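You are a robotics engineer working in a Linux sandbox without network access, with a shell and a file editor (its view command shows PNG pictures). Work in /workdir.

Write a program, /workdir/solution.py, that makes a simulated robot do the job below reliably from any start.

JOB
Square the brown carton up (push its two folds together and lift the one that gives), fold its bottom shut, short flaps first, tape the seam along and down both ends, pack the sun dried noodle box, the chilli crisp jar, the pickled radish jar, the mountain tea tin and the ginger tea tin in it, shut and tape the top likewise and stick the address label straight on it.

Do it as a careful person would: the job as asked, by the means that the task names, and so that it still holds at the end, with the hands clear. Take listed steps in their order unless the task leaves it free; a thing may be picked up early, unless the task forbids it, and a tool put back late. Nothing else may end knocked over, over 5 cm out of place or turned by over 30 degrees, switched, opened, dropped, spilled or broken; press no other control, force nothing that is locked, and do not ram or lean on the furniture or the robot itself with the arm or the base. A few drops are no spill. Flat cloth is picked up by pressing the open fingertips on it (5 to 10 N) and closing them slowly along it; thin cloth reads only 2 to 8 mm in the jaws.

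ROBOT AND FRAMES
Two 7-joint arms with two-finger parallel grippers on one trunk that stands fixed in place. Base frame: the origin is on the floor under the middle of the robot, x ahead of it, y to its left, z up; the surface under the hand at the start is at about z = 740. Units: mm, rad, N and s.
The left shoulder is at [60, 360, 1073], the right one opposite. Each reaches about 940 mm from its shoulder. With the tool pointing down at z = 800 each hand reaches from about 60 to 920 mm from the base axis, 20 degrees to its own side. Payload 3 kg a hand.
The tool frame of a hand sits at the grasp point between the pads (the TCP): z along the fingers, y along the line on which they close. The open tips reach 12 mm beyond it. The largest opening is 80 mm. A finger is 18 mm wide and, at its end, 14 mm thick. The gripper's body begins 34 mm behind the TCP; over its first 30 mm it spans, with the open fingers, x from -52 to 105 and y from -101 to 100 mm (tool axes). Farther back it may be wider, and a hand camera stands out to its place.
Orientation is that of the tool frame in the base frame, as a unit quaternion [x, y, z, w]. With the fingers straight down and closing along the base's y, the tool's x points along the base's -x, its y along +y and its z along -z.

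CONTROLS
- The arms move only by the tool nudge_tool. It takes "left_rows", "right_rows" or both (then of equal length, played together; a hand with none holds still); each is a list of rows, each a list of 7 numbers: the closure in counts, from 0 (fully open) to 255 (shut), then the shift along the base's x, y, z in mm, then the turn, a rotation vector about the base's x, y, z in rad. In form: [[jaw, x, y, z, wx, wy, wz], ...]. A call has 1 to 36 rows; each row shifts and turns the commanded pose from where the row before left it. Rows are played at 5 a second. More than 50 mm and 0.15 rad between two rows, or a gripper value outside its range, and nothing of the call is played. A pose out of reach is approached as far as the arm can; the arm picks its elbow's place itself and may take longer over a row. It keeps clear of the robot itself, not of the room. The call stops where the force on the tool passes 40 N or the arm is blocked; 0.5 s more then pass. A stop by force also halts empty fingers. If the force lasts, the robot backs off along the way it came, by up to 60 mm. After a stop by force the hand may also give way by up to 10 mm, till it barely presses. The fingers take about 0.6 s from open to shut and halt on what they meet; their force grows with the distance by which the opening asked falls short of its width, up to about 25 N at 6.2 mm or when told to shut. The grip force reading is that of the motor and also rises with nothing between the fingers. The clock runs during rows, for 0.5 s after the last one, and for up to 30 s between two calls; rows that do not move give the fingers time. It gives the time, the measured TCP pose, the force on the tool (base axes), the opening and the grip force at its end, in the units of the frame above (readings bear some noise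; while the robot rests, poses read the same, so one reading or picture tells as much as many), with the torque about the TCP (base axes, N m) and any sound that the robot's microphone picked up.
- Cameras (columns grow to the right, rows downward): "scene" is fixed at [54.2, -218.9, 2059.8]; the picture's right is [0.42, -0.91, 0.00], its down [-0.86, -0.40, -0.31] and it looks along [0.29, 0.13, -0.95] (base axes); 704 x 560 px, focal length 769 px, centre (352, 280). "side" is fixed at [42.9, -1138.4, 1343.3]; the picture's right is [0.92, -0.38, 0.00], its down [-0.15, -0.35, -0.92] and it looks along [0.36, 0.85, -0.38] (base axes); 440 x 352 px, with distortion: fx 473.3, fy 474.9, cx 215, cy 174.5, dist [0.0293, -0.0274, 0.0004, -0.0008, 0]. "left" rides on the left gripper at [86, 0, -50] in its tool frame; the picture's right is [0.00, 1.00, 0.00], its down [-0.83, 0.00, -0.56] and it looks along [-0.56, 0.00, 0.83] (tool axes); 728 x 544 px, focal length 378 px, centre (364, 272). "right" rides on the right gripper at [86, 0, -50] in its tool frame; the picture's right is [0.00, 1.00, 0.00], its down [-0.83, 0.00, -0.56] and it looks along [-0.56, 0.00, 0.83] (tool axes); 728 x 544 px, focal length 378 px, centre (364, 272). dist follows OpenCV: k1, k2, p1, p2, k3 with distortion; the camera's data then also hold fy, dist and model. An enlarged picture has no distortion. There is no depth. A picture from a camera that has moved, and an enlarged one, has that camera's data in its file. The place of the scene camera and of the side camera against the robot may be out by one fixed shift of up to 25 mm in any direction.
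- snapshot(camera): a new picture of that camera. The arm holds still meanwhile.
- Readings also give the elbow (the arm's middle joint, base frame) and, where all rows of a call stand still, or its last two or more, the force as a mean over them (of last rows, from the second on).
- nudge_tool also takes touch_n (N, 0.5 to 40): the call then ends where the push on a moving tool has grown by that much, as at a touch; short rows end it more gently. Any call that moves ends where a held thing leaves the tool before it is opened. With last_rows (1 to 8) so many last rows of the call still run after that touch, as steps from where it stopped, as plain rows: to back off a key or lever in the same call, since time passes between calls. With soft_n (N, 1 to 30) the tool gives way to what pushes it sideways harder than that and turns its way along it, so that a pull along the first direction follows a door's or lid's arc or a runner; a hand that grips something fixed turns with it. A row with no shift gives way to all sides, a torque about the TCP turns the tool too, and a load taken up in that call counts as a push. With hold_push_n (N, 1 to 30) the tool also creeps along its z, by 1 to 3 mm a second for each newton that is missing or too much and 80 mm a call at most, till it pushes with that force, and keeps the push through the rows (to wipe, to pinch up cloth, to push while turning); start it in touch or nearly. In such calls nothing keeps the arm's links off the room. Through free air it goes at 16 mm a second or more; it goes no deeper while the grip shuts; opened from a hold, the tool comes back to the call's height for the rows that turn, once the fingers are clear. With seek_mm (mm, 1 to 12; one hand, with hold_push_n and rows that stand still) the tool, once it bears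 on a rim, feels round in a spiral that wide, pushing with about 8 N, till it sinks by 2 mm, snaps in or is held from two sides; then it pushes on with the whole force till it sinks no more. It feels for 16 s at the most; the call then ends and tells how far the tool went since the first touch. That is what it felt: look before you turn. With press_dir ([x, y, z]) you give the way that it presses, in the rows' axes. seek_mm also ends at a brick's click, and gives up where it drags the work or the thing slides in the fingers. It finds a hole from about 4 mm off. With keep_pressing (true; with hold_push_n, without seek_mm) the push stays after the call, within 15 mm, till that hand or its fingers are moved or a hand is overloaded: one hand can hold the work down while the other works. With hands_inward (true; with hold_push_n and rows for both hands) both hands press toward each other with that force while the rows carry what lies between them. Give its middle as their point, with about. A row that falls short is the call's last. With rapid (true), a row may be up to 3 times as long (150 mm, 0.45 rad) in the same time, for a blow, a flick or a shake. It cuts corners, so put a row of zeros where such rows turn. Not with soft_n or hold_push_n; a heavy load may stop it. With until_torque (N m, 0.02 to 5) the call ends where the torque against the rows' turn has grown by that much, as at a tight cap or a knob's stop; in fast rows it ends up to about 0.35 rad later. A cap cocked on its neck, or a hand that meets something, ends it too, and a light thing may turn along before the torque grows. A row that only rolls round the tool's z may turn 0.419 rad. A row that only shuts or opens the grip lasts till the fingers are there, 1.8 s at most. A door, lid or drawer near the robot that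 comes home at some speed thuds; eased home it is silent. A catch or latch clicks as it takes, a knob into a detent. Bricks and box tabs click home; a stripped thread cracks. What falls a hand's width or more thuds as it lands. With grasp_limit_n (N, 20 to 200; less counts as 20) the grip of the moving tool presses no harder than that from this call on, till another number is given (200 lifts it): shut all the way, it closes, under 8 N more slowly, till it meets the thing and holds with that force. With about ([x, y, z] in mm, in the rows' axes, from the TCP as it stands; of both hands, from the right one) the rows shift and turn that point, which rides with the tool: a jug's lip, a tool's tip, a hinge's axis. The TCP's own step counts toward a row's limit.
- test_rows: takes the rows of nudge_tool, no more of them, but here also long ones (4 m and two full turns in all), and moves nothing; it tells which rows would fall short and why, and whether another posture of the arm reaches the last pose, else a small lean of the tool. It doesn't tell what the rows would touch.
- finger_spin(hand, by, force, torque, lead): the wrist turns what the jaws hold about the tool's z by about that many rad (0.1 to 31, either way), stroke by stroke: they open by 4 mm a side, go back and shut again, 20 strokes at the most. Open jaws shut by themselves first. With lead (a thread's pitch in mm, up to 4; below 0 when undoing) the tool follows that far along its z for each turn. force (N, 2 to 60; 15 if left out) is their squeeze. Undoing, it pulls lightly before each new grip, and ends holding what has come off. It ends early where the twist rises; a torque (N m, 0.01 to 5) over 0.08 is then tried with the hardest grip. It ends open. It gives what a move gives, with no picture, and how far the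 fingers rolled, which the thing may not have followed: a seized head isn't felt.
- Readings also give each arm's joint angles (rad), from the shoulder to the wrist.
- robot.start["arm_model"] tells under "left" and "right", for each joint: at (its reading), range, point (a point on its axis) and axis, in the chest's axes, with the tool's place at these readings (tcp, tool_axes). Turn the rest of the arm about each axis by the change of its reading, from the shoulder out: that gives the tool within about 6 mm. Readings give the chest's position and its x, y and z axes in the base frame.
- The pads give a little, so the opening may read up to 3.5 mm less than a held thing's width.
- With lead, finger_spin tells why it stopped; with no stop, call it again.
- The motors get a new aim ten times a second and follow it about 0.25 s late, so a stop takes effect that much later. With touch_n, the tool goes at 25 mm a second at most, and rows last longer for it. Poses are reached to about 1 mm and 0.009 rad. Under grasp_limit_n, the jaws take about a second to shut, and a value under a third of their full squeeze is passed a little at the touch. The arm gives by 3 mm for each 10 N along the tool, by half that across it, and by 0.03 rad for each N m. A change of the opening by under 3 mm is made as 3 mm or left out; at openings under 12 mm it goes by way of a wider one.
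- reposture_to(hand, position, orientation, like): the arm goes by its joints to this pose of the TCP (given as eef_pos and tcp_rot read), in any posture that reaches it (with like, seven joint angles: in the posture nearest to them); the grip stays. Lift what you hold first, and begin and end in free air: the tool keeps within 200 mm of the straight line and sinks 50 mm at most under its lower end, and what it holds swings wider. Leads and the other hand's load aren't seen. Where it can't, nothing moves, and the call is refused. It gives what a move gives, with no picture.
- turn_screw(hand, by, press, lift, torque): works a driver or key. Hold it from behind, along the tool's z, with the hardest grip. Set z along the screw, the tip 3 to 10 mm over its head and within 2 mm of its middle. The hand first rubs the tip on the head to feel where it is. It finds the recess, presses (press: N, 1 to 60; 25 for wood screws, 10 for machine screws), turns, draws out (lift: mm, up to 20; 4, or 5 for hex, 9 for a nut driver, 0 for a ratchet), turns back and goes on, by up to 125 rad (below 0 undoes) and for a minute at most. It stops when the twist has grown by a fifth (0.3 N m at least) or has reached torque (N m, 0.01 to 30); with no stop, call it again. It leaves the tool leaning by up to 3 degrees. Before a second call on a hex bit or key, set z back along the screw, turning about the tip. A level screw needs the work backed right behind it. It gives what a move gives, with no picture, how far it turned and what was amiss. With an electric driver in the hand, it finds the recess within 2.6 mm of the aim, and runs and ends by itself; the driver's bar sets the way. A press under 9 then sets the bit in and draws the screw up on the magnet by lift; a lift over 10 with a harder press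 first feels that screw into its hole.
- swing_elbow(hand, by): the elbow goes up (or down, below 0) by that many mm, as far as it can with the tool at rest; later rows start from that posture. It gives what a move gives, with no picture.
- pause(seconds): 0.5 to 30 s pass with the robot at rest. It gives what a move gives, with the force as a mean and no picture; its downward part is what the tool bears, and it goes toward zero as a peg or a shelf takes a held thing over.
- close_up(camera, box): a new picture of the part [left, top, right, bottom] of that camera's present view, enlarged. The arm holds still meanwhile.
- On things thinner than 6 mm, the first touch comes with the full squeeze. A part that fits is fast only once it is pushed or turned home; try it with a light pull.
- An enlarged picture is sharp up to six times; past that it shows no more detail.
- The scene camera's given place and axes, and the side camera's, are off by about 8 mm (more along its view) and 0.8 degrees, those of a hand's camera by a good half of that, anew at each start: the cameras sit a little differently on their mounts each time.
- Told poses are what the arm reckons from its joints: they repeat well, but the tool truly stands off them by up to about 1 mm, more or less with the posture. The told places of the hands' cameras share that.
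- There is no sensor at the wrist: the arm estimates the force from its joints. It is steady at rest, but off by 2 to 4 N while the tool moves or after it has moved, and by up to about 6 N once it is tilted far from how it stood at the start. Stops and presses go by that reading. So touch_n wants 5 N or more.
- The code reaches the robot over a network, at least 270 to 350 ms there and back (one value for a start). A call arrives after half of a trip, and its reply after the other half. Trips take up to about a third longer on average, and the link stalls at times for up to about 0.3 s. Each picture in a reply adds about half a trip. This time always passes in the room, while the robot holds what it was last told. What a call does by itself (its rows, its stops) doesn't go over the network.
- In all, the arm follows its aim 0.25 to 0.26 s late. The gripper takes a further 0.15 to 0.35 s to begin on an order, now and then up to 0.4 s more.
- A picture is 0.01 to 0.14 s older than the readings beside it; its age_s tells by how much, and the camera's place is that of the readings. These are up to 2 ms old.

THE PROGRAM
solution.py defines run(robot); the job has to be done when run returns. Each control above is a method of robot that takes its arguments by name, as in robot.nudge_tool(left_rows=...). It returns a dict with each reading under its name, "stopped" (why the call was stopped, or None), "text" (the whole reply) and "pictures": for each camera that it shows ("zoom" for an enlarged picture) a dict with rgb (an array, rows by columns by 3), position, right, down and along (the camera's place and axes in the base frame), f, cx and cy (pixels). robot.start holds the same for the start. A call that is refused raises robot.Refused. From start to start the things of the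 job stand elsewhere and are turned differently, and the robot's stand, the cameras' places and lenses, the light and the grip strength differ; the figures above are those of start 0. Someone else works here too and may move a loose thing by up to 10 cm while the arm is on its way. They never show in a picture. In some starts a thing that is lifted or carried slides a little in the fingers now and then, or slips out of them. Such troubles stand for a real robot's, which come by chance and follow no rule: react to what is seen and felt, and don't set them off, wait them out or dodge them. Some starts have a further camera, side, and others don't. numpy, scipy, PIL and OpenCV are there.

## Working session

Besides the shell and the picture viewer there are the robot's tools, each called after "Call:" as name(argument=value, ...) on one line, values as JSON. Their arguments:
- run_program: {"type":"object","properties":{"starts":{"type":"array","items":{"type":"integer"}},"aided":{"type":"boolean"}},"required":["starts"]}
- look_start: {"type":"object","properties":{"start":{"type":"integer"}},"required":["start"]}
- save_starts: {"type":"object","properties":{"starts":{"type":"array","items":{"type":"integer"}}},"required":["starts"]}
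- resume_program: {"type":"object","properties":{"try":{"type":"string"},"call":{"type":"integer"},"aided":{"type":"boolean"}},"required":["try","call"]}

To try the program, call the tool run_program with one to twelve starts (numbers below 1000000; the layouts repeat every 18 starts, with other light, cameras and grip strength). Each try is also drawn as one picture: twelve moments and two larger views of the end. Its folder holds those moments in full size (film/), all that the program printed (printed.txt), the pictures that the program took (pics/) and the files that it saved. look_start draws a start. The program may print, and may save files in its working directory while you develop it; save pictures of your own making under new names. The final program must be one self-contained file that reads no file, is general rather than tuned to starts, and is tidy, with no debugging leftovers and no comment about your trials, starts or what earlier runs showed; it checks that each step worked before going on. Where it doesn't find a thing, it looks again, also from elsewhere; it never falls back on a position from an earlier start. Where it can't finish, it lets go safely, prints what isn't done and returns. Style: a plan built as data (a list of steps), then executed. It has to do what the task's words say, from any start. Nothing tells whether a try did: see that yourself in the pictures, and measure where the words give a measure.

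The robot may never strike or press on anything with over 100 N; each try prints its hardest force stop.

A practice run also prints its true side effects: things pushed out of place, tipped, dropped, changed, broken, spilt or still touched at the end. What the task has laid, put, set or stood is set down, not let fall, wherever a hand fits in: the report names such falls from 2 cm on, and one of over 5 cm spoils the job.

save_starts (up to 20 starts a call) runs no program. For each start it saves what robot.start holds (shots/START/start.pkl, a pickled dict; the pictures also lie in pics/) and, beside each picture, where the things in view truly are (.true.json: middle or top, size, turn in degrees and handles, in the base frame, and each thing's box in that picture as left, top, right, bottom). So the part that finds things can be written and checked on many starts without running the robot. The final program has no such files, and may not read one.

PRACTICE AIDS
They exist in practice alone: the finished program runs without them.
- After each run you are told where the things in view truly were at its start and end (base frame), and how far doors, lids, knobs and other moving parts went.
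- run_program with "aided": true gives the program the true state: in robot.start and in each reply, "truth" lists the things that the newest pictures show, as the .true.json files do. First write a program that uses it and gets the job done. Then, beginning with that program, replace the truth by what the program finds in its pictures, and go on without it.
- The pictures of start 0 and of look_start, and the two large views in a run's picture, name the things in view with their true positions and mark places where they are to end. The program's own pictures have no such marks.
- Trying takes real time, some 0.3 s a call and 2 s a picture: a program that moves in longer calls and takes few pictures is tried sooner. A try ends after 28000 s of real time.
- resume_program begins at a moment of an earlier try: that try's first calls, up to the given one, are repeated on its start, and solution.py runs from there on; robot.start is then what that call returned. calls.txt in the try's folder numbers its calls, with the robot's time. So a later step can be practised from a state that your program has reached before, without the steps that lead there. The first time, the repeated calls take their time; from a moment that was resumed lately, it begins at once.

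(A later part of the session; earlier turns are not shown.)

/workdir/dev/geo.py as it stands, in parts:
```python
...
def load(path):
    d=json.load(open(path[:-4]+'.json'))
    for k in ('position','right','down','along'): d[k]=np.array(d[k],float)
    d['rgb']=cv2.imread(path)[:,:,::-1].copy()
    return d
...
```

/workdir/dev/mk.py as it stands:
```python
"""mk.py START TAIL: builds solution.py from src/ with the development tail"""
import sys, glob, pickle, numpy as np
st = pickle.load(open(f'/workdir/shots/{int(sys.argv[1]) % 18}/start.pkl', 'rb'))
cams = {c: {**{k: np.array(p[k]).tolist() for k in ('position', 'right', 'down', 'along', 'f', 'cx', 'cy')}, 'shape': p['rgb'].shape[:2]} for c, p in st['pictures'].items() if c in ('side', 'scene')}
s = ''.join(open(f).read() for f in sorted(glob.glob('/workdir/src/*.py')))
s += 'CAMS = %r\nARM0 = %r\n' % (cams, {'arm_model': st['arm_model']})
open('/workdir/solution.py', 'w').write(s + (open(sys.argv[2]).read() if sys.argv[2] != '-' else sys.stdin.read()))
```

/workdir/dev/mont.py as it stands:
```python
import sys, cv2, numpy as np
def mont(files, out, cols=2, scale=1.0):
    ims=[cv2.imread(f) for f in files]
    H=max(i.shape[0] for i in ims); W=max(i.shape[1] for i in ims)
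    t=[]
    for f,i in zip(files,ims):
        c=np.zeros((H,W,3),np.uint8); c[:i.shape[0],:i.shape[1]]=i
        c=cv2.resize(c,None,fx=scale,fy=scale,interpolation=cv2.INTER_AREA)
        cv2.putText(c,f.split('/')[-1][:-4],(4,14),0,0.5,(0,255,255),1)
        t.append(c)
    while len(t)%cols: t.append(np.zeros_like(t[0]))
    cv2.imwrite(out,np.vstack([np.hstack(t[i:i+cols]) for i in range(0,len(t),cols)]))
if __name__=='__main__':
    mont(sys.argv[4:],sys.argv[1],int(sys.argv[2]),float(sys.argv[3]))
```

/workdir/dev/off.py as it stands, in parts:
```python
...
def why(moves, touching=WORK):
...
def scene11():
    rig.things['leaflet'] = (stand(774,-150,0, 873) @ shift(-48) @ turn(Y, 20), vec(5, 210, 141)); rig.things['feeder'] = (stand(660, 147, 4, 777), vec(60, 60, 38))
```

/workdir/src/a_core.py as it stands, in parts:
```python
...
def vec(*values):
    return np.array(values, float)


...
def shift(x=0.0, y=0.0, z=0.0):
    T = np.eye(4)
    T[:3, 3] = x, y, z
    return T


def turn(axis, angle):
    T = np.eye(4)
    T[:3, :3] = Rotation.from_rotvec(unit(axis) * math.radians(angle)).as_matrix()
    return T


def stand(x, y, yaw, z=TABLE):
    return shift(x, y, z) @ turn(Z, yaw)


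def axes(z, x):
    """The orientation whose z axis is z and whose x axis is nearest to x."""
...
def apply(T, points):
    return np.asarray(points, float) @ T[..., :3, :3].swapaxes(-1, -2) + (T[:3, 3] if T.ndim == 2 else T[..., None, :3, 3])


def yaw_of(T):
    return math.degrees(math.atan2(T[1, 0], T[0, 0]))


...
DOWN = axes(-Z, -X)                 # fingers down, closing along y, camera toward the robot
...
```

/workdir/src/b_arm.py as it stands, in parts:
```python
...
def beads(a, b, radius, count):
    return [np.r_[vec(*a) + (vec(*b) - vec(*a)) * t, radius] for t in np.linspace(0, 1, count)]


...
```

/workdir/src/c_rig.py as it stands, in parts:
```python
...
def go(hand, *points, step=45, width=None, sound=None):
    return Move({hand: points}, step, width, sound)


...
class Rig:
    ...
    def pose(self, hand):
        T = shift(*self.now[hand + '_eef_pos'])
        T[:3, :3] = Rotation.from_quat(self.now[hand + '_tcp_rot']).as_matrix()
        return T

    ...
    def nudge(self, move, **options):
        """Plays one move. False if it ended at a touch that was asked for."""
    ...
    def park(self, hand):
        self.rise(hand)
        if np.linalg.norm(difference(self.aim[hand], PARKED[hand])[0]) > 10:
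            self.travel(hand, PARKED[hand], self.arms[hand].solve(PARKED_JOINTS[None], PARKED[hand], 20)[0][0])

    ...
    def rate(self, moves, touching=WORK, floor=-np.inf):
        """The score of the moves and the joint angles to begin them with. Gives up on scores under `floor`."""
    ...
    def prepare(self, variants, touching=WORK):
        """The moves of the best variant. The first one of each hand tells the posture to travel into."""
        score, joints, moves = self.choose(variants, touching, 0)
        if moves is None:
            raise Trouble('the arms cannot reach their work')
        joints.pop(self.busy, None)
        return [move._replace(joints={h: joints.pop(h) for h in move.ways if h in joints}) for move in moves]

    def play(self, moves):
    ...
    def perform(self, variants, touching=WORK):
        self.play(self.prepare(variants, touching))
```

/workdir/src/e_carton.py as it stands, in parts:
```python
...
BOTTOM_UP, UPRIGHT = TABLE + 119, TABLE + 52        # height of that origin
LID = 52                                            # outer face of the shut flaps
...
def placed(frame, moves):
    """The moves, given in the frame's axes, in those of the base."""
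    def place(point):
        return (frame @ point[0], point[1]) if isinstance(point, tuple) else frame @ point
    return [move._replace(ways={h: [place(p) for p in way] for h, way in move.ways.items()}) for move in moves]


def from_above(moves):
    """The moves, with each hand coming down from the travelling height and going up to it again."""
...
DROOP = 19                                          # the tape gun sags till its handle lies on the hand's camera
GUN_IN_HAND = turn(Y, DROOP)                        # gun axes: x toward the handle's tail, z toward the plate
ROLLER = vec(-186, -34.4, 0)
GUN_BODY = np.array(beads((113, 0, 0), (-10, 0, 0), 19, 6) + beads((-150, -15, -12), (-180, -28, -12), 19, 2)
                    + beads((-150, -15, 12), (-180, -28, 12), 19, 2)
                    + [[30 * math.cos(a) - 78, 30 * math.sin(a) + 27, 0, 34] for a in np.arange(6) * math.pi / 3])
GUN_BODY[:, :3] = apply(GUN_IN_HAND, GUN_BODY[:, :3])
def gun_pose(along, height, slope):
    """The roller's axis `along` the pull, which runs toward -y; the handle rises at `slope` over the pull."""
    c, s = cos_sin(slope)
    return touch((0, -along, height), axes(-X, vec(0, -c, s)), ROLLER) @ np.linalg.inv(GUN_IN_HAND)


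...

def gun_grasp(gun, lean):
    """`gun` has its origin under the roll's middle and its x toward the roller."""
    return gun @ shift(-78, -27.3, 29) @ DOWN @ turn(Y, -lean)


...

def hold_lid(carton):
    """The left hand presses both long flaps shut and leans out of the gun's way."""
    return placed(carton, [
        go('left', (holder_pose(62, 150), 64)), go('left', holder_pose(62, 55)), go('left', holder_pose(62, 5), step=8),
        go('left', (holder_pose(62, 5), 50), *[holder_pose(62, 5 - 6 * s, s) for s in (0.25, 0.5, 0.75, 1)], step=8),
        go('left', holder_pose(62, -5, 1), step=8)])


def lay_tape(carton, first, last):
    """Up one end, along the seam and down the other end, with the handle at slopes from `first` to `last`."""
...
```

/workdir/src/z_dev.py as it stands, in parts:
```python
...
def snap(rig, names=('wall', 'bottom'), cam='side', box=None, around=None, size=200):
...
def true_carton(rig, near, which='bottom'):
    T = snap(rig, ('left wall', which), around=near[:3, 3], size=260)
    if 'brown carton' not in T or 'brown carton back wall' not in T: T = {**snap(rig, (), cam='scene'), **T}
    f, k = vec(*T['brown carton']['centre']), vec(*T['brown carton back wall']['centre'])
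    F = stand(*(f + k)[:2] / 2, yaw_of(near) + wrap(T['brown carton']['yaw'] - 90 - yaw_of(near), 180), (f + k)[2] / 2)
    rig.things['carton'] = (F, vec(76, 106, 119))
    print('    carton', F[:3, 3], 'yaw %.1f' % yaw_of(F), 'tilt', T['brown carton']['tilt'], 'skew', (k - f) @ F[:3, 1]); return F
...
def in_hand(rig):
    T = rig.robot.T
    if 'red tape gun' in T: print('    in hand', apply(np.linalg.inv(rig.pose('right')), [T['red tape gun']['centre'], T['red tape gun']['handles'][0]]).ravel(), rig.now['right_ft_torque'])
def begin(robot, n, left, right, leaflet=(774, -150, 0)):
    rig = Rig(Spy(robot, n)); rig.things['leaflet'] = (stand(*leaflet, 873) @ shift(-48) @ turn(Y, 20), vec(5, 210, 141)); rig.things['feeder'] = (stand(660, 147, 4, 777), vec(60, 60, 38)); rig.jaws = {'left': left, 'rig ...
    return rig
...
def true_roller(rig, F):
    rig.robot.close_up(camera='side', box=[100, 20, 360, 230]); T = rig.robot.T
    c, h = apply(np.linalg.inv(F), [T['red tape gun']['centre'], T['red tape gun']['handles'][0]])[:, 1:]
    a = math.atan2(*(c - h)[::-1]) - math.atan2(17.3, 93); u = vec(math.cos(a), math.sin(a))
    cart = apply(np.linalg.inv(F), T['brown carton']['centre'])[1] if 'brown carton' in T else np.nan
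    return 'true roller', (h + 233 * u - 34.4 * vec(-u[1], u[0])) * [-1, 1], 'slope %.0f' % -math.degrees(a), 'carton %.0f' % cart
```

```bash
cd /workdir; python3 - <<'E'
p='src/e_carton.py'; s=open(p).read()
a=s.index("def gun_grasp("); b=s.index("def hold_lid(")
s=s[:a]+'''def gun_grasp(gun, ahead=0, above=0):
    """`gun` has its origin under the roll's middle and its x toward the roller."""
    return gun @ shift(ahead - GRASP, -27.3, 29 + above) @ DOWN @ turn(Y, -DROOP)


def take_gun(gun):
    """One finger is slid up against the roll before the jaws shut: that braces the gun against twisting in them."""
    return from_above([go('right', (gun_grasp(gun, -14, 70), 50)), go('right', gun_grasp(gun, -14), step=15),
                       go('right', (gun_grasp(gun, -14), 26)), go('right', gun_grasp(gun, 4), step=4),
                       go('right', (gun_grasp(gun, 4), 0), width=HANDLE),
                       go('right', gun_grasp(gun, -10, 100), step=10, width=HANDLE)])


def put_gun(gun):
    return from_above([go('right', gun_grasp(gun, 0, 40), step=20), go('right', gun_grasp(gun, 0, 1), step=5),
                       go('right', (gun_grasp(gun), 30)), go('right', gun_grasp(gun, -12), gun_grasp(gun, -20, 60), step=10)])


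'''+s[b:]
s=s.replace("ROLLER = vec(-186, -34.4, 0)\n","GRASP = 69.5                                        # from the roll's middle to the jaws, along the handle\nHANDLE = (17, 30)\nROLLER = vec(-108 - GRASP, -34.4, 0)\n")
s=s.replace("""GUN_BODY = np.array(beads((113, 0, 0), (-10, 0, 0), 19, 6) + beads((-150, -15, -12), (-180, -28, -12), 19, 2)
                    + beads((-150, -15, 12), (-180, -28, 12), 19, 2)
                    + [[30 * math.cos(a) - 78, 30""","""GUN_BODY = np.array(beads((121, 0, 0), (-2, 0, 0), 19, 6) + beads((-142, -15, -12), (-172, -28, -12), 19, 2)
                    + beads((-142, -15, 12), (-172, -28, 12), 19, 2)
                    + [[30 * math.cos(a) - GRASP, 30""")
open(p,'w').write(s)
E
cat > /tmp/t.py <<'E'
def run(robot):
    rig = begin(robot, 106, 12, 50); rig.robot.loud = False
    F = true_carton(rig, stand(434.5, -137, -14, BOTTOM_UP)); gun = stand(409, -398, 7) @ shift(125, 27.3)
    rig.load['right'] = GUN_BODY
    n = len(hold_lid(F)); moves = rig.prepare([hold_lid(F) + lay_tape(F, 95, 20)[:5]]); rig.load['right'] = None
    rig.park('right'); rig.play(moves[:n]); rig.busy = 'left'
    F = true_carton(rig, F)
    rig.perform([take_gun(gun)]); rig.load['right'] = GUN_BODY
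    snap(rig, ('tape',)); in_hand(rig)
    rig.play(rig.prepare([lay_tape(F, 95, 20)[:5]])[:2])
    print('AT', rig.robot.n, F[:3, 3], yaw_of(F))
    def G(*p, step=4): rig.nudge(go('right', *[F @ gun_pose(*q) for q in p], step=step))
    def rest(tag=''):
        r = rig.robot.pause(seconds=0.6); P = np.linalg.inv(F) @ rig.pose('right') @ GUN_IN_HAND
        print(tag, F[:3, :3].T @ vec(*r['right_force']), np.round(F[:3, 0] @ vec(*r['right_ft_torque']), 2), apply(P, ROLLER), r['right_grip_width'], *true_roller(rig, F))
    rest()
    for a in (-114, -111, -108, -105, -102, -99, -96, -93):
        G((a, 4, 95), step=2); rest(a)
    G((-124, 4, 95)); rest(); in_hand(rig)
E
python3 dev/mk.py 11 /tmp/t.py
```

```text
(no output)
```

Call:
resume_program(try="054_start11", call=106, aided=true)

```text
start 11: the program crashed; ended at 238 s after 12 calls; force stops 2, the hardest at 60 N; side effects: gp carton back bottom is still touched; gp carton front bottom is still touched; picture: runs/071_start11/film.png
truly, at the start (base frame, mm): brown carton middle [378.0, -52.0, 742.0], turned -90.0 degrees; sun dried noodle box middle [630.0, -45.0, 760.0], turned -90.0 degrees; brown carton inside top [336.0, -52.0, 813.0], turned -90.0 degrees; chilli crisp jar middle [311.0, 208.0, 772.0], turned -33.0 degrees; pickled radish jar middle [332.0, 110.0, 772.0], turned 99.0 degrees; mountain tea tin middle [460.0, 184.0, 774.0], turned -88.0 degrees; ginger tea tin middle [518.0, 116.0, 774.0], turned -79.0 degrees; address label middle [625.0, 143.0, 815.0], turned -86.0 degrees; carton leaflet middle [774.0, -150.0, 873.0], turned -90.0 degrees; brown carton back top flap middle [462.0, -192.0, 751.0], turned to 0.0 degrees (shut 90.0, open 0.0); red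 tape gun middle [500.0, -369.0, 769.0], turned 7.0 degrees; brown carton right top flap middle [458.0, -222.0, 744.0], turned to -0.0 degrees (shut 90.0, open 0.0); brown carton front top flap middle [461.0, -52.0, 742.0], turned to 0.0 degrees (shut 90.0, open 0.0); brown carton left top flap middle [457.0, -22.0, 748.0], turned to 0.0 degrees (shut 90.0, open 0.0); brown carton back wall middle [378.0, -192.0, 751.0], turned to 178.0 degrees (shut 90.0, open 0.0); brown carton right wall middle [378.0, -222.0, 744.0], turned to 2.0 degrees (shut 90.0, open 0.0)
truly, at the end (base frame, mm): brown carton middle [365.0, -123.0, 859.0], turned -104.0 degrees; sun dried noodle box middle [630.0, -45.0, 760.0], turned -90.0 degrees; brown carton inside top [435.0, -139.0, 901.0], turned -104.0 degrees; chilli crisp jar middle [311.0, 208.0, 772.0], turned -33.0 degrees; pickled radish jar middle [371.0, 225.0, 772.0], turned 99.0 degrees; mountain tea tin middle [442.0, 225.0, 774.0], turned -90.0 degrees; ginger tea tin middle [505.0, 225.0, 774.0], turned -90.0 degrees; address label middle [625.0, 143.0, 815.0], turned -86.0 degrees; brown carton right bottom flap middle [419.0, -203.0, 903.0], turned to 89.7 degrees (shut 90.0, open 0.0); brown carton back bottom flap middle [470.0, -147.0, 907.0], turned to 89.8 degrees (shut 90.0, open 0.0); brown carton front bottom flap middle [400.0, -131.0, 907.0], turned to 90.0 degrees (shut 90.0, open 0.0); brown carton right wall middle [411.0, -238.0, 859.0], turned to 90.4 degrees (shut 90.0, open 0.0); brown carton back wall middle [505.0, -155.0, 859.0], turned to 89.6 degrees (shut 90.0, open 0.0); brown carton left bottom flap middle [451.0, -75.0, 903.0], turned to 89.7 degrees (shut 90.0, open 0.0); brown carton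 right top flap middle [411.0, -238.0, 779.0], turned to 0.0 degrees (shut 90.0, open 0.0); brown carton back top flap middle [504.0, -155.0, 775.0], turned to 1.7 degrees (shut 90.0, open 0.0)
truly, parts that move: brown carton back top flap turns from 90 (shut) to 0 (open) degrees: 0 at the start, 0 to 1.7 on the way, 1.7 at the end; brown carton right top flap turns from 90 (shut) to 0 (open) degrees: -0 at the start, -0 to -0 on the way, 0 at the end; brown carton front top flap turns from 90 (shut) to 0 (open) degrees: 0 at the start, -0.3 to 1.5 on the way, 0.5 at the end; brown carton left top flap turns from 90 (shut) to 0 (open) degrees: 0 at the start, 0 to 0 on the way, -0 at the end; brown carton back wall turns from 90 (shut) to 0 (open) degrees: 178 at the start, 45 to 178 on the way, 89.6 at the end; brown carton right wall turns from 90 (shut) to 0 (open) degrees: 2 at the start, 2 to 135 on the way, 90.4 at the end; brown carton right bottom flap turns from 90 (shut) to 0 (open) degrees: -0 at the start, -0 to 113.5 on the way, 89.7 at the end; brown carton back bottom flap turns from 90 (shut) to 0 (open) degrees: 0 at the start, -1.6 to 89.8 on the way, 89.8 at the end
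107 SNAP back b 50; front b 42; left b 88; left wall 88; right b 88
    carton [ 434.5 -137.   859. ] yaw -14.0 tilt 90 skew -5.18468556268605
118 SNAP back b 90; front b 90; left b 90; right b 90
    carton [ 435. -139.  859.] yaw -14.0 tilt 90 skew 2.819602143121589
    score 0.00 [] None
Traceback (most recent call last):
  File "solution.py", line 687, in run
    rig.perform([take_gun(gun)]); rig.load['right'] = GUN_BODY
    ~~~~~~~~~~~^^^^^^^^^^^^^^^^^
  File "solution.py", line 427, in perform
    self.play(self.prepare(variants, touching))
              ~~~~~~~~~~~~^^^^^^^^^^^^^^^^^^^^
  File "solution.py", line 410, in prepare
    raise Trouble('the arms cannot reach their work')
<run_path>.Trouble: the arms cannot reach their work
```

```bash
cd /workdir; cat > /tmp/s.py <<'E'
exec(open('/workdir/dev/off.py').read()); scene11()
import json
F = stand(435,-139,-14,BOTTOM_UP); rig.things['carton'] = (F, vec(76,106,119))
gun = stand(409, -398, 7) @ shift(125, 27.3)
why(take_gun(gun))
del rig.things['carton'], rig.things['leaflet'], rig.things['feeder']
for s in range(18):
    T={t['name']:t for f in glob.glob(f'shots/{s}/pics/*.true.json') for t in json.load(open(f))['things']}
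    if 'red tape gun' not in T: print(s,'none'); continue
    t=T['red tape gun']; g=stand(*t['handles'][0][:2], t['yaw']) @ shift(125, 27.3)
    print(s, g[:2,3], t['yaw'], '%.2f'%rig.rate(take_gun(g))[0])
E
OMP_NUM_THREADS=1 python3 /tmp/s.py
```

```text
right [-1.24] err 10 at 5/16 [ 450.2 -392.9  839. ] limit j4 0.13 at 4 j4min 2.43 j6 0.01 {'mast': (46, 527), 'carton': (25, 41)}
0 [ 467.3 -402.3] -3.0 -2.63
1 [ 625.  -474.7] 0.0 0.25
2 [ 518.3 -534.3] -3.0 0.25
3 [ 557.9 -405.1] -2.0 0.14
4 none
5 [ 434.8 -353. ] 4.0 -5.07
6 none
7 [ 528.8 -383. ] 4.0 -1.84
8 [ 552.9 -400.1] -2.0 0.13
9 none
10 none
11 [ 529.7 -355.7] 7.0 -1.24
12 [ 554.5 -376.5] 1.0 0.12
13 [ 519.7 -403.3] 13.0 0.14
14 none
15 none
16 none
17 none
```

```bash
cd /workdir; sed -i 's/^DROOP = 19 .*/DROOP = 0/; s/^GRASP = 69.5 /GRASP = 67.0 /' src/e_carton.py; sed -i 's/print(s, g\[:2,3\]/print(s, g[:2,3]/' /tmp/s.py; OMP_NUM_THREADS=1 python3 /tmp/s.py | grep -v none; sed -i 's/atan2(17.3, 93)/atan2(17.3, 93)/' src/z_dev.py; python3 - <<'E'
s=open('/tmp/t.py').read()
s=s.replace("rig = begin(robot, 106, 12, 50)","rig = begin(robot, 118, 50, 50)")
s=s.replace("""    rig.load['right'] = GUN_BODY
    n = len(hold_lid(F)); moves = rig.prepare([hold_lid(F) + lay_tape(F, 95, 20)[:5]]); rig.load['right'] = None
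    rig.park('right'); rig.play(moves[:n]); rig.busy = 'left'
    F = true_carton(rig, F)
""","    rig.busy = 'left'\n")
open('/tmp/t.py','w').write(s)
E
python3 dev/mk.py 11 /tmp/t.py
```

```text
right [0.27, 0.26, -0.01, -0.26] err 0 at 6/16 [ 452.7 -392.6  769. ] limit j4 0.30 at 5 j4min 2.48 j6 0.20 {'mast': (58, 550), 'carton': (59, 33)}
0 [ 467.3 -402.3] -3.0 0.14
1 [ 625.  -474.7] 0.0 0.53
2 [ 518.3 -534.3] -3.0 0.39
3 [ 557.9 -405.1] -2.0 0.35
5 [ 434.8 -353. ] 4.0 -0.25
7 [ 528.8 -383. ] 4.0 0.28
8 [ 552.9 -400.1] -2.0 0.34
11 [ 529.7 -355.7] 7.0 0.28
12 [ 554.5 -376.5] 1.0 0.34
13 [ 519.7 -403.3] 13.0 0.29
```

Call:
resume_program(try="071_start11", call=118, aided=true)

```text
start 11: the program ran to its end; ended at 303 s after 46 calls; force stops 0; side effects: gp carton back bottom is still touched; gp carton front bottom is still touched; gp gun is still touched; picture: runs/072_start11/film.png
truly, at the start (base frame, mm): brown carton middle [378.0, -52.0, 742.0], turned -90.0 degrees; sun dried noodle box middle [630.0, -45.0, 760.0], turned -90.0 degrees; brown carton inside top [336.0, -52.0, 813.0], turned -90.0 degrees; chilli crisp jar middle [311.0, 208.0, 772.0], turned -33.0 degrees; pickled radish jar middle [332.0, 110.0, 772.0], turned 99.0 degrees; mountain tea tin middle [460.0, 184.0, 774.0], turned -88.0 degrees; ginger tea tin middle [518.0, 116.0, 774.0], turned -79.0 degrees; address label middle [625.0, 143.0, 815.0], turned -86.0 degrees; carton leaflet middle [774.0, -150.0, 873.0], turned -90.0 degrees; brown carton back top flap middle [462.0, -192.0, 751.0], turned to 0.0 degrees (shut 90.0, open 0.0); red tape gun middle [500.0, -369.0, 769.0], turned 7.0 degrees; brown carton right top flap middle [458.0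, -222.0, 744.0], turned to -0.0 degrees (shut 90.0, open 0.0); brown carton front top flap middle [461.0, -52.0, 742.0], turned to 0.0 degrees (shut 90.0, open 0.0); brown carton left top flap middle [457.0, -22.0, 748.0], turned to 0.0 degrees (shut 90.0, open 0.0); brown carton back wall middle [378.0, -192.0, 751.0], turned to 178.0 degrees (shut 90.0, open 0.0); brown carton right wall middle [378.0, -222.0, 744.0], turned to 2.0 degrees (shut 90.0, open 0.0)
truly, at the end (base frame, mm): brown carton middle [364.0, -124.0, 859.0], turned -103.0 degrees; sun dried noodle box middle [630.0, -45.0, 760.0], turned -90.0 degrees; brown carton inside top [434.0, -140.0, 901.0], turned -103.0 degrees; chilli crisp jar middle [311.0, 208.0, 772.0], turned -33.0 degrees; pickled radish jar middle [371.0, 225.0, 772.0], turned 99.0 degrees; mountain tea tin middle [442.0, 225.0, 774.0], turned -90.0 degrees; ginger tea tin middle [505.0, 225.0, 774.0], turned -90.0 degrees; address label middle [625.0, 143.0, 815.0], turned -86.0 degrees; brown carton right bottom flap middle [418.0, -204.0, 903.0], turned to 89.7 degrees (shut 90.0, open 0.0); red tape gun middle [467.0, 46.0, 1000.0], turned -179.0 degrees; brown carton back bottom flap middle [469.0, -147.0, 907.0], turned to 89.9 degrees (shut 90.0, open 0.0); brown carton front bottom flap middle [399.0, -132.0, 907.0], turned to 90.0 degrees (shut 90.0, open 0.0); brown carton right wall middle [411.0, -239.0, 859.0], turned to 90.5 degrees (shut 90.0, open 0.0); brown carton back wall middle [504.0, -155.0, 859.0], turned to 89.5 degrees (shut 90.0, open 0.0); brown carton left bottom flap middle [449.0, -75.0, 903.0], turned to 89.7 degrees (shut 90.0, open 0.0); brown carton right top flap middle [411.0, -239.0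, 779.0], turned to 0.0 degrees (shut 90.0, open 0.0)
truly, parts that move: brown carton back top flap turns from 90 (shut) to 0 (open) degrees: 0 at the start, 0 to 1.7 on the way, 1.6 at the end; brown carton right top flap turns from 90 (shut) to 0 (open) degrees: -0 at the start, -0 to -0 on the way, 0 at the end; brown carton front top flap turns from 90 (shut) to 0 (open) degrees: 0 at the start, 0 to 0.5 on the way, 0.5 at the end; brown carton left top flap turns from 90 (shut) to 0 (open) degrees: 0 at the start, 0 to 0 on the way, -0 at the end; brown carton back wall turns from 90 (shut) to 0 (open) degrees: 178 at the start, 89.5 to 178 on the way, 89.5 at the end; brown carton right wall turns from 90 (shut) to 0 (open) degrees: 2 at the start, 2 to 90.5 on the way, 90.5 at the end; brown carton front bottom flap turns from 90 (shut) to 0 (open) degrees: 41.7 at the start, 41.7 to 90 on the way, 90 at the end; brown carton back bottom flap turns from 90 (shut) to 0 (open) degrees: 49.8 at the start, 49.8 to 89.9 on the way, 89.9 at the end
119 SNAP back b 90; front b 90; left b 90; right b 90
    carton [ 435. -139.  859.] yaw -14.0 tilt 90 skew 2.819602143121589
    score 0.22 [0] {'right': array([-0.7, -0.6,  0.5,  2.5,  0.3,  1.2, -0.5])}
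129 SNAP red tape gun [484.0, -372.0, 1078.0] y7.0 t19
    in hand [-31.1  17.1  12.1  57.5   0.7 -17.9] [-0.22, 0.23, 0.12]
AT 135 [ 435. -139.  859.] -13.999999999999998
 [ 1.5  3.2 -2.1] 0.28 [ -1.6 123.3   4.3] 22.0 true roller [-124.6    3.7] slope 95 carton -0
-114 [1.9 2.  0.3] 0.34 [ -0.9 113.7   4.8] 22.0 true roller [-115.6    3.7] slope 95 carton -0
-111 [ 2.5  6.3 -0.4] 0.66 [ -1.4 112.9   4.2] 22.0 true roller [-116.5    2.6] slope 94 carton -1
-108 [ 1.9  5.4 -1.4] 0.85 [ -2.1 112.3   3.7] 22.0 true roller [-114.3    2.6] slope 94 carton -2
-105 [ 1.8  5.9 -1.3] 0.99 [ -1.8 109.7   3.3] 22.0 true roller [-115.3    1.6] slope 92 carton -3
-102 [1.7 7.  0. ] 1.03 [ -2.1 106.3   3.4] 22.4 true roller [-115.6    0.6] slope 91 carton -3
-99 [ 1.2  6.6 -1.4] 0.91 [ -2.2 103.5   3. ] 22.8 true roller [-115.5    0.1] slope 90 carton -3
-96 [ 1.   6.8 -2.1] 0.95 [ -2.4 101.3   3.3] 23.2 true roller [-113.8   -0.2] slope 90 carton -3
-93 [ 2.4  7.  -2.6] 0.96 [-2.7 98.1  3.6] 23.6 true roller [-115.5   -2. ] slope 88 carton -3
 [ 2.2  2.2 -1.2] 0.25 [ -1.4 123.    3.9] 22.0 true roller [-125.8    1.2] slope 94 carton -3
    in hand [-32.8  17.5  12.8  56.   -0.4 -17.2] [0.1, -0.61, 0.27]
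```

```bash
cd /workdir; cat > /tmp/t.py <<'E'
def run(robot):
    rig = begin(robot, 118, 50, 50); rig.robot.loud = False; rig.busy = 'left'
    gun = stand(409, -398, 7) @ shift(125, 27.3)
    rig.play(rig.prepare([take_gun(gun)])[:4])
    for a in (0, 4, 8, 12):
        rig.nudge(go('right', gun_grasp(gun, a), step=2)); snap(rig, ('tape',), around=gun[:3, 3], size=130); in_hand(rig)
    rig.robot.snapshot(camera='right')
    rig.nudge(go('right', (gun_grasp(gun, 12), 0))); snap(rig, ('tape',), around=gun[:3, 3], size=130); in_hand(rig)
    rig.nudge(go('right', gun_grasp(gun, 0, 100), step=10)); snap(rig, ('tape',), around=gun[:3, 3] + [0, 0, 100], size=130); in_hand(rig)
    rig.robot.snapshot(camera='right')
E
python3 dev/mk.py 11 /tmp/t.py
```

```text
(no output)
```

Call:
resume_program(try="071_start11", call=118, aided=true)

```text
start 11: the program crashed; ended at 260 s after 17 calls; force stops 0; side effects: gp carton back bottom is still touched; gp carton front bottom is still touched; picture: runs/073_start11/film.png
truly, at the start (base frame, mm): brown carton middle [378.0, -52.0, 742.0], turned -90.0 degrees; sun dried noodle box middle [630.0, -45.0, 760.0], turned -90.0 degrees; brown carton inside top [336.0, -52.0, 813.0], turned -90.0 degrees; chilli crisp jar middle [311.0, 208.0, 772.0], turned -33.0 degrees; pickled radish jar middle [332.0, 110.0, 772.0], turned 99.0 degrees; mountain tea tin middle [460.0, 184.0, 774.0], turned -88.0 degrees; ginger tea tin middle [518.0, 116.0, 774.0], turned -79.0 degrees; address label middle [625.0, 143.0, 815.0], turned -86.0 degrees; carton leaflet middle [774.0, -150.0, 873.0], turned -90.0 degrees; brown carton back top flap middle [462.0, -192.0, 751.0], turned to 0.0 degrees (shut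 90.0, open 0.0); red tape gun middle [500.0, -369.0, 769.0], turned 7.0 degrees; brown carton right top flap middle [458.0, -222.0, 744.0], turned to -0.0 degrees (shut 90.0, open 0.0); brown carton front top flap middle [461.0, -52.0, 742.0], turned to 0.0 degrees (shut 90.0, open 0.0); brown carton left top flap middle [457.0, -22.0, 748.0], turned to 0.0 degrees (shut 90.0, open 0.0); brown carton back wall middle [378.0, -192.0, 751.0], turned to 178.0 degrees (shut 90.0, open 0.0); brown carton right wall middle [378.0, -222.0, 744.0], turned to 2.0 degrees (shut 90.0, open 0.0)
truly, at the end (base frame, mm): brown carton middle [365.0, -123.0, 859.0], turned -104.0 degrees; sun dried noodle box middle [630.0, -45.0, 760.0], turned -90.0 degrees; brown carton inside top [435.0, -140.0, 901.0], turned -104.0 degrees; chilli crisp jar middle [311.0, 208.0, 772.0], turned -33.0 degrees; pickled radish jar middle [371.0, 225.0, 772.0], turned 99.0 degrees; mountain tea tin middle [442.0, 225.0, 774.0], turned -90.0 degrees; ginger tea tin middle [505.0, 225.0, 774.0], turned -90.0 degrees; address label middle [625.0, 143.0, 815.0], turned -86.0 degrees; brown carton right bottom flap middle [419.0, -203.0, 904.0], turned to 89.5 degrees (shut 90.0, open 0.0); brown carton back bottom flap middle [470.0, -147.0, 909.0], turned to 87.6 degrees (shut 90.0, open 0.0); brown carton front bottom flap middle [400.0, -131.0, 909.0], turned to 87.7 degrees (shut 90.0, open 0.0); brown carton right wall middle [411.0, -238.0, 859.0], turned to 90.4 degrees (shut 90.0, open 0.0); red tape gun middle [495.0, -370.0, 769.0], turned 18.0 degrees; brown carton back wall middle [505.0, -155.0, 859.0], turned to 89.6 degrees (shut 90.0, open 0.0); brown carton left bottom flap middle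 [451.0, -75.0, 904.0], turned to 89.5 degrees (shut 90.0, open 0.0); brown carton right top flap middle [411.0, -238.0, 779.0], turned to 0.0 degrees (shut 90.0, open 0.0)
truly, parts that move: brown carton back top flap turns from 90 (shut) to 0 (open) degrees: 0 at the start, 0 to 1.7 on the way, 1.6 at the end; brown carton right top flap turns from 90 (shut) to 0 (open) degrees: -0 at the start, -0 to -0 on the way, 0 at the end; brown carton front top flap turns from 90 (shut) to 0 (open) degrees: 0 at the start, 0 to 0 on the way, 0 at the end; brown carton left top flap turns from 90 (shut) to 0 (open) degrees: 0 at the start, 0 to 0 on the way, 0 at the end; brown carton back wall turns from 90 (shut) to 0 (open) degrees: 178 at the start, 89.6 to 178 on the way, 89.6 at the end; brown carton right wall turns from 90 (shut) to 0 (open) degrees: 2 at the start, 2 to 90.4 on the way, 90.4 at the end; brown carton right bottom flap turns from 90 (shut) to 0 (open) degrees: 89.7 at the start, 89.5 to 89.7 on the way, 89.5 at the end; brown carton back bottom flap turns from 90 (shut) to 0 (open) degrees: 89.8 at the start, 87.6 to 89.9 on the way, 87.6 at the end
    score 0.22 [0] {'right': array([-0.7, -0.6,  0.5,  2.5,  0.3,  1.2, -0.5])}
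125 SNAP red tape gun [500.0, -369.0, 769.0] y7.0 t0
    in hand [-36.3  18.    0.5  57.6   0.3   0.4] [-0.13, 0.1, 0.0]
127 SNAP red tape gun [500.0, -369.0, 769.0] y7.0 t0
    in hand [-32.6  18.5   0.8  61.3   0.8   0.7] [-0.03, 0.2, -0.02]
129 SNAP red tape gun [500.0, -369.0, 769.0] y7.0 t0
    in hand [-27.9  18.4   1.2  65.9   0.7   0.8] [-0.07, -0.01, 0.02]
131 SNAP red tape gun [503.0, -369.0, 769.0] y7.0 t0
    in hand [-27.7  18.5   1.2  66.1   2.    0.8] [-0.21, -0.06, 0.06]
134 SNAP red tape gun [504.0, -369.0, 769.0] y7.0 t0
    in hand [-27.9  17.6   1.3  66.    0.1   0.9] [-0.42, -0.32, -0.05]
135 r [ 470 -392  841] F[0 0 0] w0 stopped in row 8 (right hand): the held thing left the tool; the commanded pose is now the measured one
Traceback (most recent call last):
  File "solution.py", line 688, in run
    rig.nudge(go('right', gun_grasp(gun, 0, 100), step=10)); snap(rig, ('tape',), around=gun[:3, 3] + [0, 0, 100], size=130); in_hand(rig)
    ~~~~~~~~~^^^^^^^^^^^^^^^^^^^^^^^^^^^^^^^^^^^^^^^^^^^^^^
  File "solution.py", line 300, in nudge
    raise Trouble(self.now['stopped'] or 'a pose is out of reach')
<run_path>.Trouble: stopped in row 8 (right hand): the held thing left the tool; the commanded pose is now the measured one
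```

```bash
cd /workdir; python3 dev/mont.py pics/m.png 2 1 $(ls runs/073_start11/pics/*.png | tail -4)
```

```text
(no output)
```

View /workdir/pics/m.png

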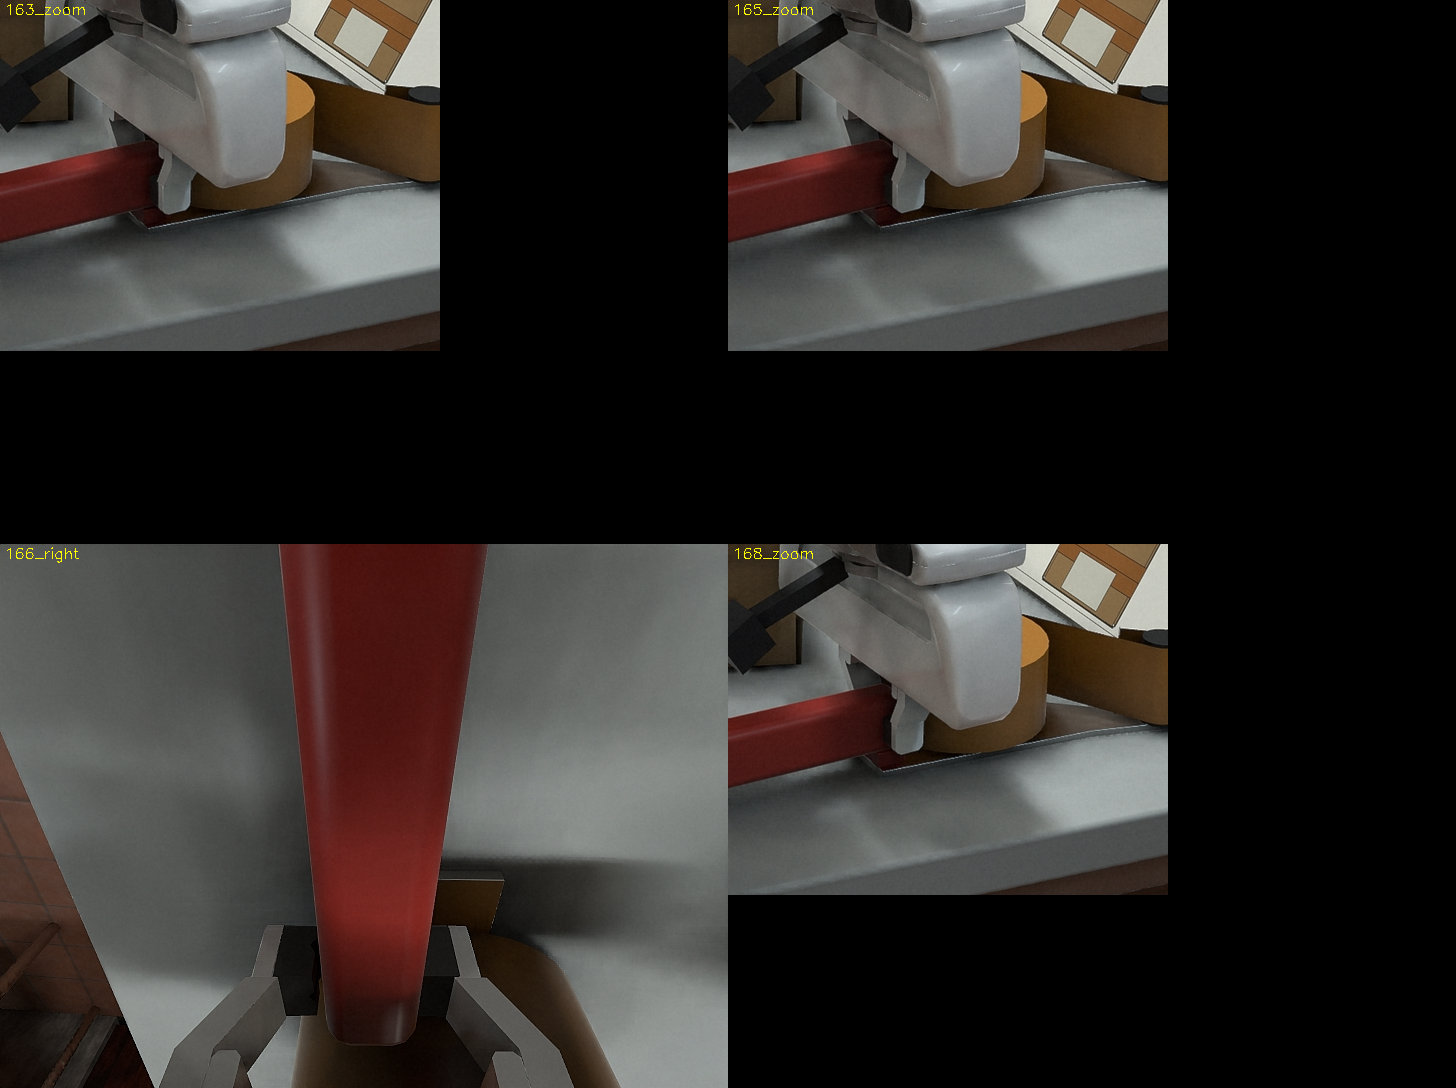

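```bash
cd /workdir; sed -i 's/^GRASP = 67.0 /GRASP = 70.0 /' src/e_carton.py; python3 -c "
import pickle; s=pickle.load(open('shots/3/start.pkl','rb')); print([k for k in s]); print(s.get('text','')[:300])"; cat > /tmp/s.py <<'E'
exec(open('/workdir/dev/off.py').read()); scene11()
from multiprocessing import Pool
import itertools
BODY0=GUN_BODY.copy()
def hp(along,h,b,l,c): return (shift(0, -along, LID + h) @ turn(Z, b) @ turn(X, -l) @ axes(-Z, c * Y) @ shift(-8 * c, 0, -12))
def seq(F,H,s,e=20):
    g=lambda *p: go('right',*[gun_pose(*q) for q in p]); L=lambda p: go('left',p)
    return placed(F,[L(hp(H[0],60,0,0,H[3])),L(hp(H[0],0,0,0,H[3])),L(hp(H[0],0,*H[1:])),g((-150,90,s)),g((-116,0,s)),g((-116,60,105)),g((-88,64,95)),
        L(shift(-130,0,30)@hp(H[0],0,*H[1:])), L(shift(-170)@hp(-60,50,H[1],H[2],H[3])), g((85,64,70)), L(shift(-100)@hp(-78,30,H[1],H[2],H[3])), L(hp(-78,0,H[1],H[2],H[3])), g((120,60,65)),g((120,42,e)),g((116,4,e)),g((116,4,54))])
HS=[(62,55,25,1),(62,55,45,-1)]
def f(a):
    global GUN_IN_HAND
    d,x,y,yaw,s,z=a; GUN_IN_HAND=turn(Y,d); b=BODY0.copy(); b[:,:3]=apply(GUN_IN_HAND,b[:,:3]); rig.load['right']=b
    F=stand(x,y,yaw,z); rig.things['carton']=(F,vec(76,106,52))
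    return a,max(rig.rate(seq(F,H,s),floor=-0.3)[0] for H in HS)
if __name__=='__main__':
  YAWS=(0,-15,-30,-45)
  with Pool(2) as p:
    R=dict(p.map(f,list(itertools.product((19,0,-19),(380,430,480,530),(-180,-110,-40),YAWS,(122,),(BOTTOM_UP,)))))
  for x in (380,430,480,530):
    for y in (-180,-110,-40): print(x,y,' | '.join(' '.join('%5.2f'%max(R[d,x,y,yaw,122,BOTTOM_UP],-1) for yaw in YAWS) for d in (19,0,-19)))
E
time OMP_NUM_THREADS=1 python3 /tmp/s.py
```

```text
['stopped', 'text', 't', 'left_eef_pos', 'left_tcp_rot', 'left_force', 'left_ft_torque', 'left_grip_width', 'left_gripper_force', 'left_joint angles', 'left_elbow', 'right_eef_pos', 'right_tcp_rot', 'right_force', 'right_ft_torque', 'right_grip_width', 'right_gripper_force', 'right_joint angles', 'right_elbow', 'chest position', 'chest axes', 'pictures', 'arm_model']
t: 0.0
left_eef_pos: [609.1, 268.2, 1045.5]
left_tcp_rot: [0.0, 1.0, 0.0, 0.0]
left_force: [0.0, 0.0, 0.0]
left_ft_torque: [0.0, 0.0, 0.0]
left_grip_width: 79.9
left_gripper_force: 0.2
left_joint angles: [0.08, 0.052, 0.087, 2.072, -0.005, 1.018, 0.169]
left_elbow: [158.0, 344.9, 1383.8]
right_eef_p
380 -180  0.06  0.04  0.11  0.22 |  0.06  0.04  0.11  0.20 |  0.06  0.04  0.11  0.26
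380 -110 -0.20 -0.01  0.11  0.08 | -0.03  0.09  0.11  0.18 |  0.10  0.09  0.11  0.18
380 -40 -0.39 -1.00 -1.00 -0.50 | -0.39 -1.00 -0.05  0.05 |  0.05  0.02 -0.05  0.05
430 -180 -0.09 -0.36 -0.12 -0.02 | -0.07  0.03 -0.35 -0.58 | -0.10  0.03 -0.24 -0.38
430 -110 -1.00 -1.00 -1.00 -1.00 | -1.00 -1.00 -0.35 -0.58 | -0.02  0.04 -0.24 -0.38
430 -40 -0.62 -1.00 -1.00 -1.00 | -0.62 -1.00 -1.00 -0.59 | -0.62 -0.47 -0.25 -0.38
480 -180 -1.00 -1.00 -1.00 -1.00 | -1.00 -1.00 -1.00 -0.72 | -0.12 -0.60 -0.74 -0.79
480 -110 -1.00 -1.00 -1.00 -1.00 | -1.00 -1.00 -1.00 -1.00 | -1.00 -1.00 -0.74 -0.79
480 -40 -1.00 -1.00 -1.00 -1.00 | -1.00 -1.00 -1.00 -1.00 | -1.00 -1.00 -1.00 -0.86
530 -180 -1.00 -1.00 -1.00 -1.00 | -1.00 -1.00 -1.00 -1.00 | -1.00 -1.00 -1.00 -1.00
530 -110 -1.00 -1.00 -1.00 -1.00 | -1.00 -1.00 -1.00 -1.00 | -1.00 -1.00 -1.00 -1.00
530 -40 -1.00 -1.00 -1.00 -1.00 | -1.00 -1.00 -1.00 -1.00 | -1.00 -1.00 -1.00 -1.00
real	0m18.477s
user	0m34.755s
sys	0m0.453s
```

```bash
cd /workdir; cat > /tmp/s.py <<'E'
exec(open('/workdir/dev/off.py').read())
from multiprocessing import Pool
import itertools
BODY0=GUN_BODY.copy()
def seq(F,s,e=24):
    g=lambda *p: go('right',*[gun_pose(*q) for q in p])
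    return placed(F,[g((-135,60,s)),g((-116,0,s)),g((-116,60,105)),g((-88,64,95)),g((85,64,70)), g((120,60,65)),g((120,42,e)),g((116,4,e)),g((116,4,54))])
def f(a):
    global GUN_IN_HAND
    d,x,y,yaw,s,z=a; GUN_IN_HAND=turn(Y,d); b=BODY0.copy(); b[:,:3]=apply(GUN_IN_HAND,b[:,:3]); rig.load['right']=b
    F=stand(x,y,yaw,z); rig.things['carton']=(F,vec(76,106,52))
    return a,rig.rate(seq(F,s),floor=-0.3)[0]
if __name__=='__main__':
 for XS,YAWS in (((300,340,380,420,460),(15,0,-15,-30,-45)),((480,540,600,660),(150,165,180,195,210))):
  YS=(-240,-160,-80,0)
  with Pool(2) as p:
    R=dict(p.map(f,list(itertools.product((19,-19),XS,YS,YAWS,(122,),(BOTTOM_UP,)))))
  print(YAWS)
  for x in XS:
    for y in YS: print(x,y,' | '.join(' '.join('%5.2f'%v if (v:=R[d,x,y,yaw,122,BOTTOM_UP])>0 else '    .' for yaw in YAWS) for d in (19,-19)))
E
time OMP_NUM_THREADS=1 python3 /tmp/s.py
```

```text
(15, 0, -15, -30, -45)
300 -240  0.62  0.62  0.58  0.38     . |  0.52  0.55  0.60  0.42     .
300 -160  0.61  0.61  0.48  0.24     . |  0.48  0.56  0.57  0.37     .
300 -80  0.61  0.59  0.40  0.12     . |  0.47  0.57  0.56  0.33     .
300 0     .     .  0.25  0.04     . |  0.43  0.47  0.52  0.34  0.09
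340 -240  0.62  0.62  0.61  0.49  0.23 |  0.45  0.49  0.55  0.57  0.23
340 -160  0.61  0.61  0.60  0.35     . |  0.41  0.50  0.57  0.49  0.24
340 -80  0.57  0.50  0.53  0.24     . |  0.40  0.53  0.56  0.46  0.21
340 0     .     .     .  0.15     . |  0.34  0.37  0.44  0.47  0.21
380 -240  0.62  0.62  0.61  0.58  0.34 |  0.38  0.43  0.50  0.57  0.49
380 -160  0.61  0.62  0.60  0.47  0.18 |  0.34  0.44  0.55  0.56  0.39
380 -80  0.26     .  0.06  0.35  0.03 |  0.31  0.46  0.50  0.55  0.33
380 0     .     .     .     .     . |  0.15  0.21  0.32  0.43  0.33
420 -240  0.62  0.62  0.62  0.59  0.44 |  0.30  0.34  0.44  0.55  0.56
420 -160  0.61  0.41  0.30  0.37  0.28 |  0.24  0.36  0.48  0.55  0.52
420 -80     .     .     .     .  0.14 |  0.21  0.35  0.38  0.45  0.46
420 0     .     .     .     .     . |     .     .     .  0.29  0.45
460 -240  0.61  0.52  0.29  0.19  0.31 |  0.17  0.25  0.38  0.49  0.54
460 -160  0.28     .     .     .     . |  0.09  0.27  0.40  0.44  0.50
460 -80     .     .     .     .     . |  0.03     .  0.10  0.30  0.43
460 0     .     .     .     .     . |     .     .     .     .  0.23
(150, 165, 180, 195, 210)
480 -240     .     .     .  0.01     . |     .     .     .     .     .
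480 -160     .     .     .     .     . |     .     .     .     .     .
480 -80     .     .     .     .     . |     .     .     .     .     .
480 0     .     .     .     .     . |  0.17  0.02  0.04     .     .
540 -240     .     .     .  0.01     . |     .     .     .     .     .
540 -160     .     .     .  0.06     . |     .     .     .     .     .
540 -80     .  0.08     .  0.03     . |  0.06  0.03  0.09     .     .
540 0     .     .     .     .     . |  0.25  0.15  0.20     .     .
600 -240     .     .     .     .     . |  0.04     .     .     .     .
600 -160  0.10     .     .  0.03  0.01 |  0.08  0.15     .     .     .
600 -80     .  0.05     .  0.01  0.03 |  0.20  0.20  0.02     .     .
600 0     .     .     .     .  0.07 |     .  0.30  0.23     .     .
660 -240  0.02     .  0.04     .     . |  0.22  0.00     .     .     .
660 -160     .     .     .  0.03     . |  0.26  0.22     .     .     .
660 -80     .     .     .  0.01  0.08 |  0.32  0.38  0.02     .     .
660 0     .     .     .  0.04  0.10 |     .  0.27  0.21     .     .
real	0m6.300s
user	0m11.733s
sys	0m0.295s
```

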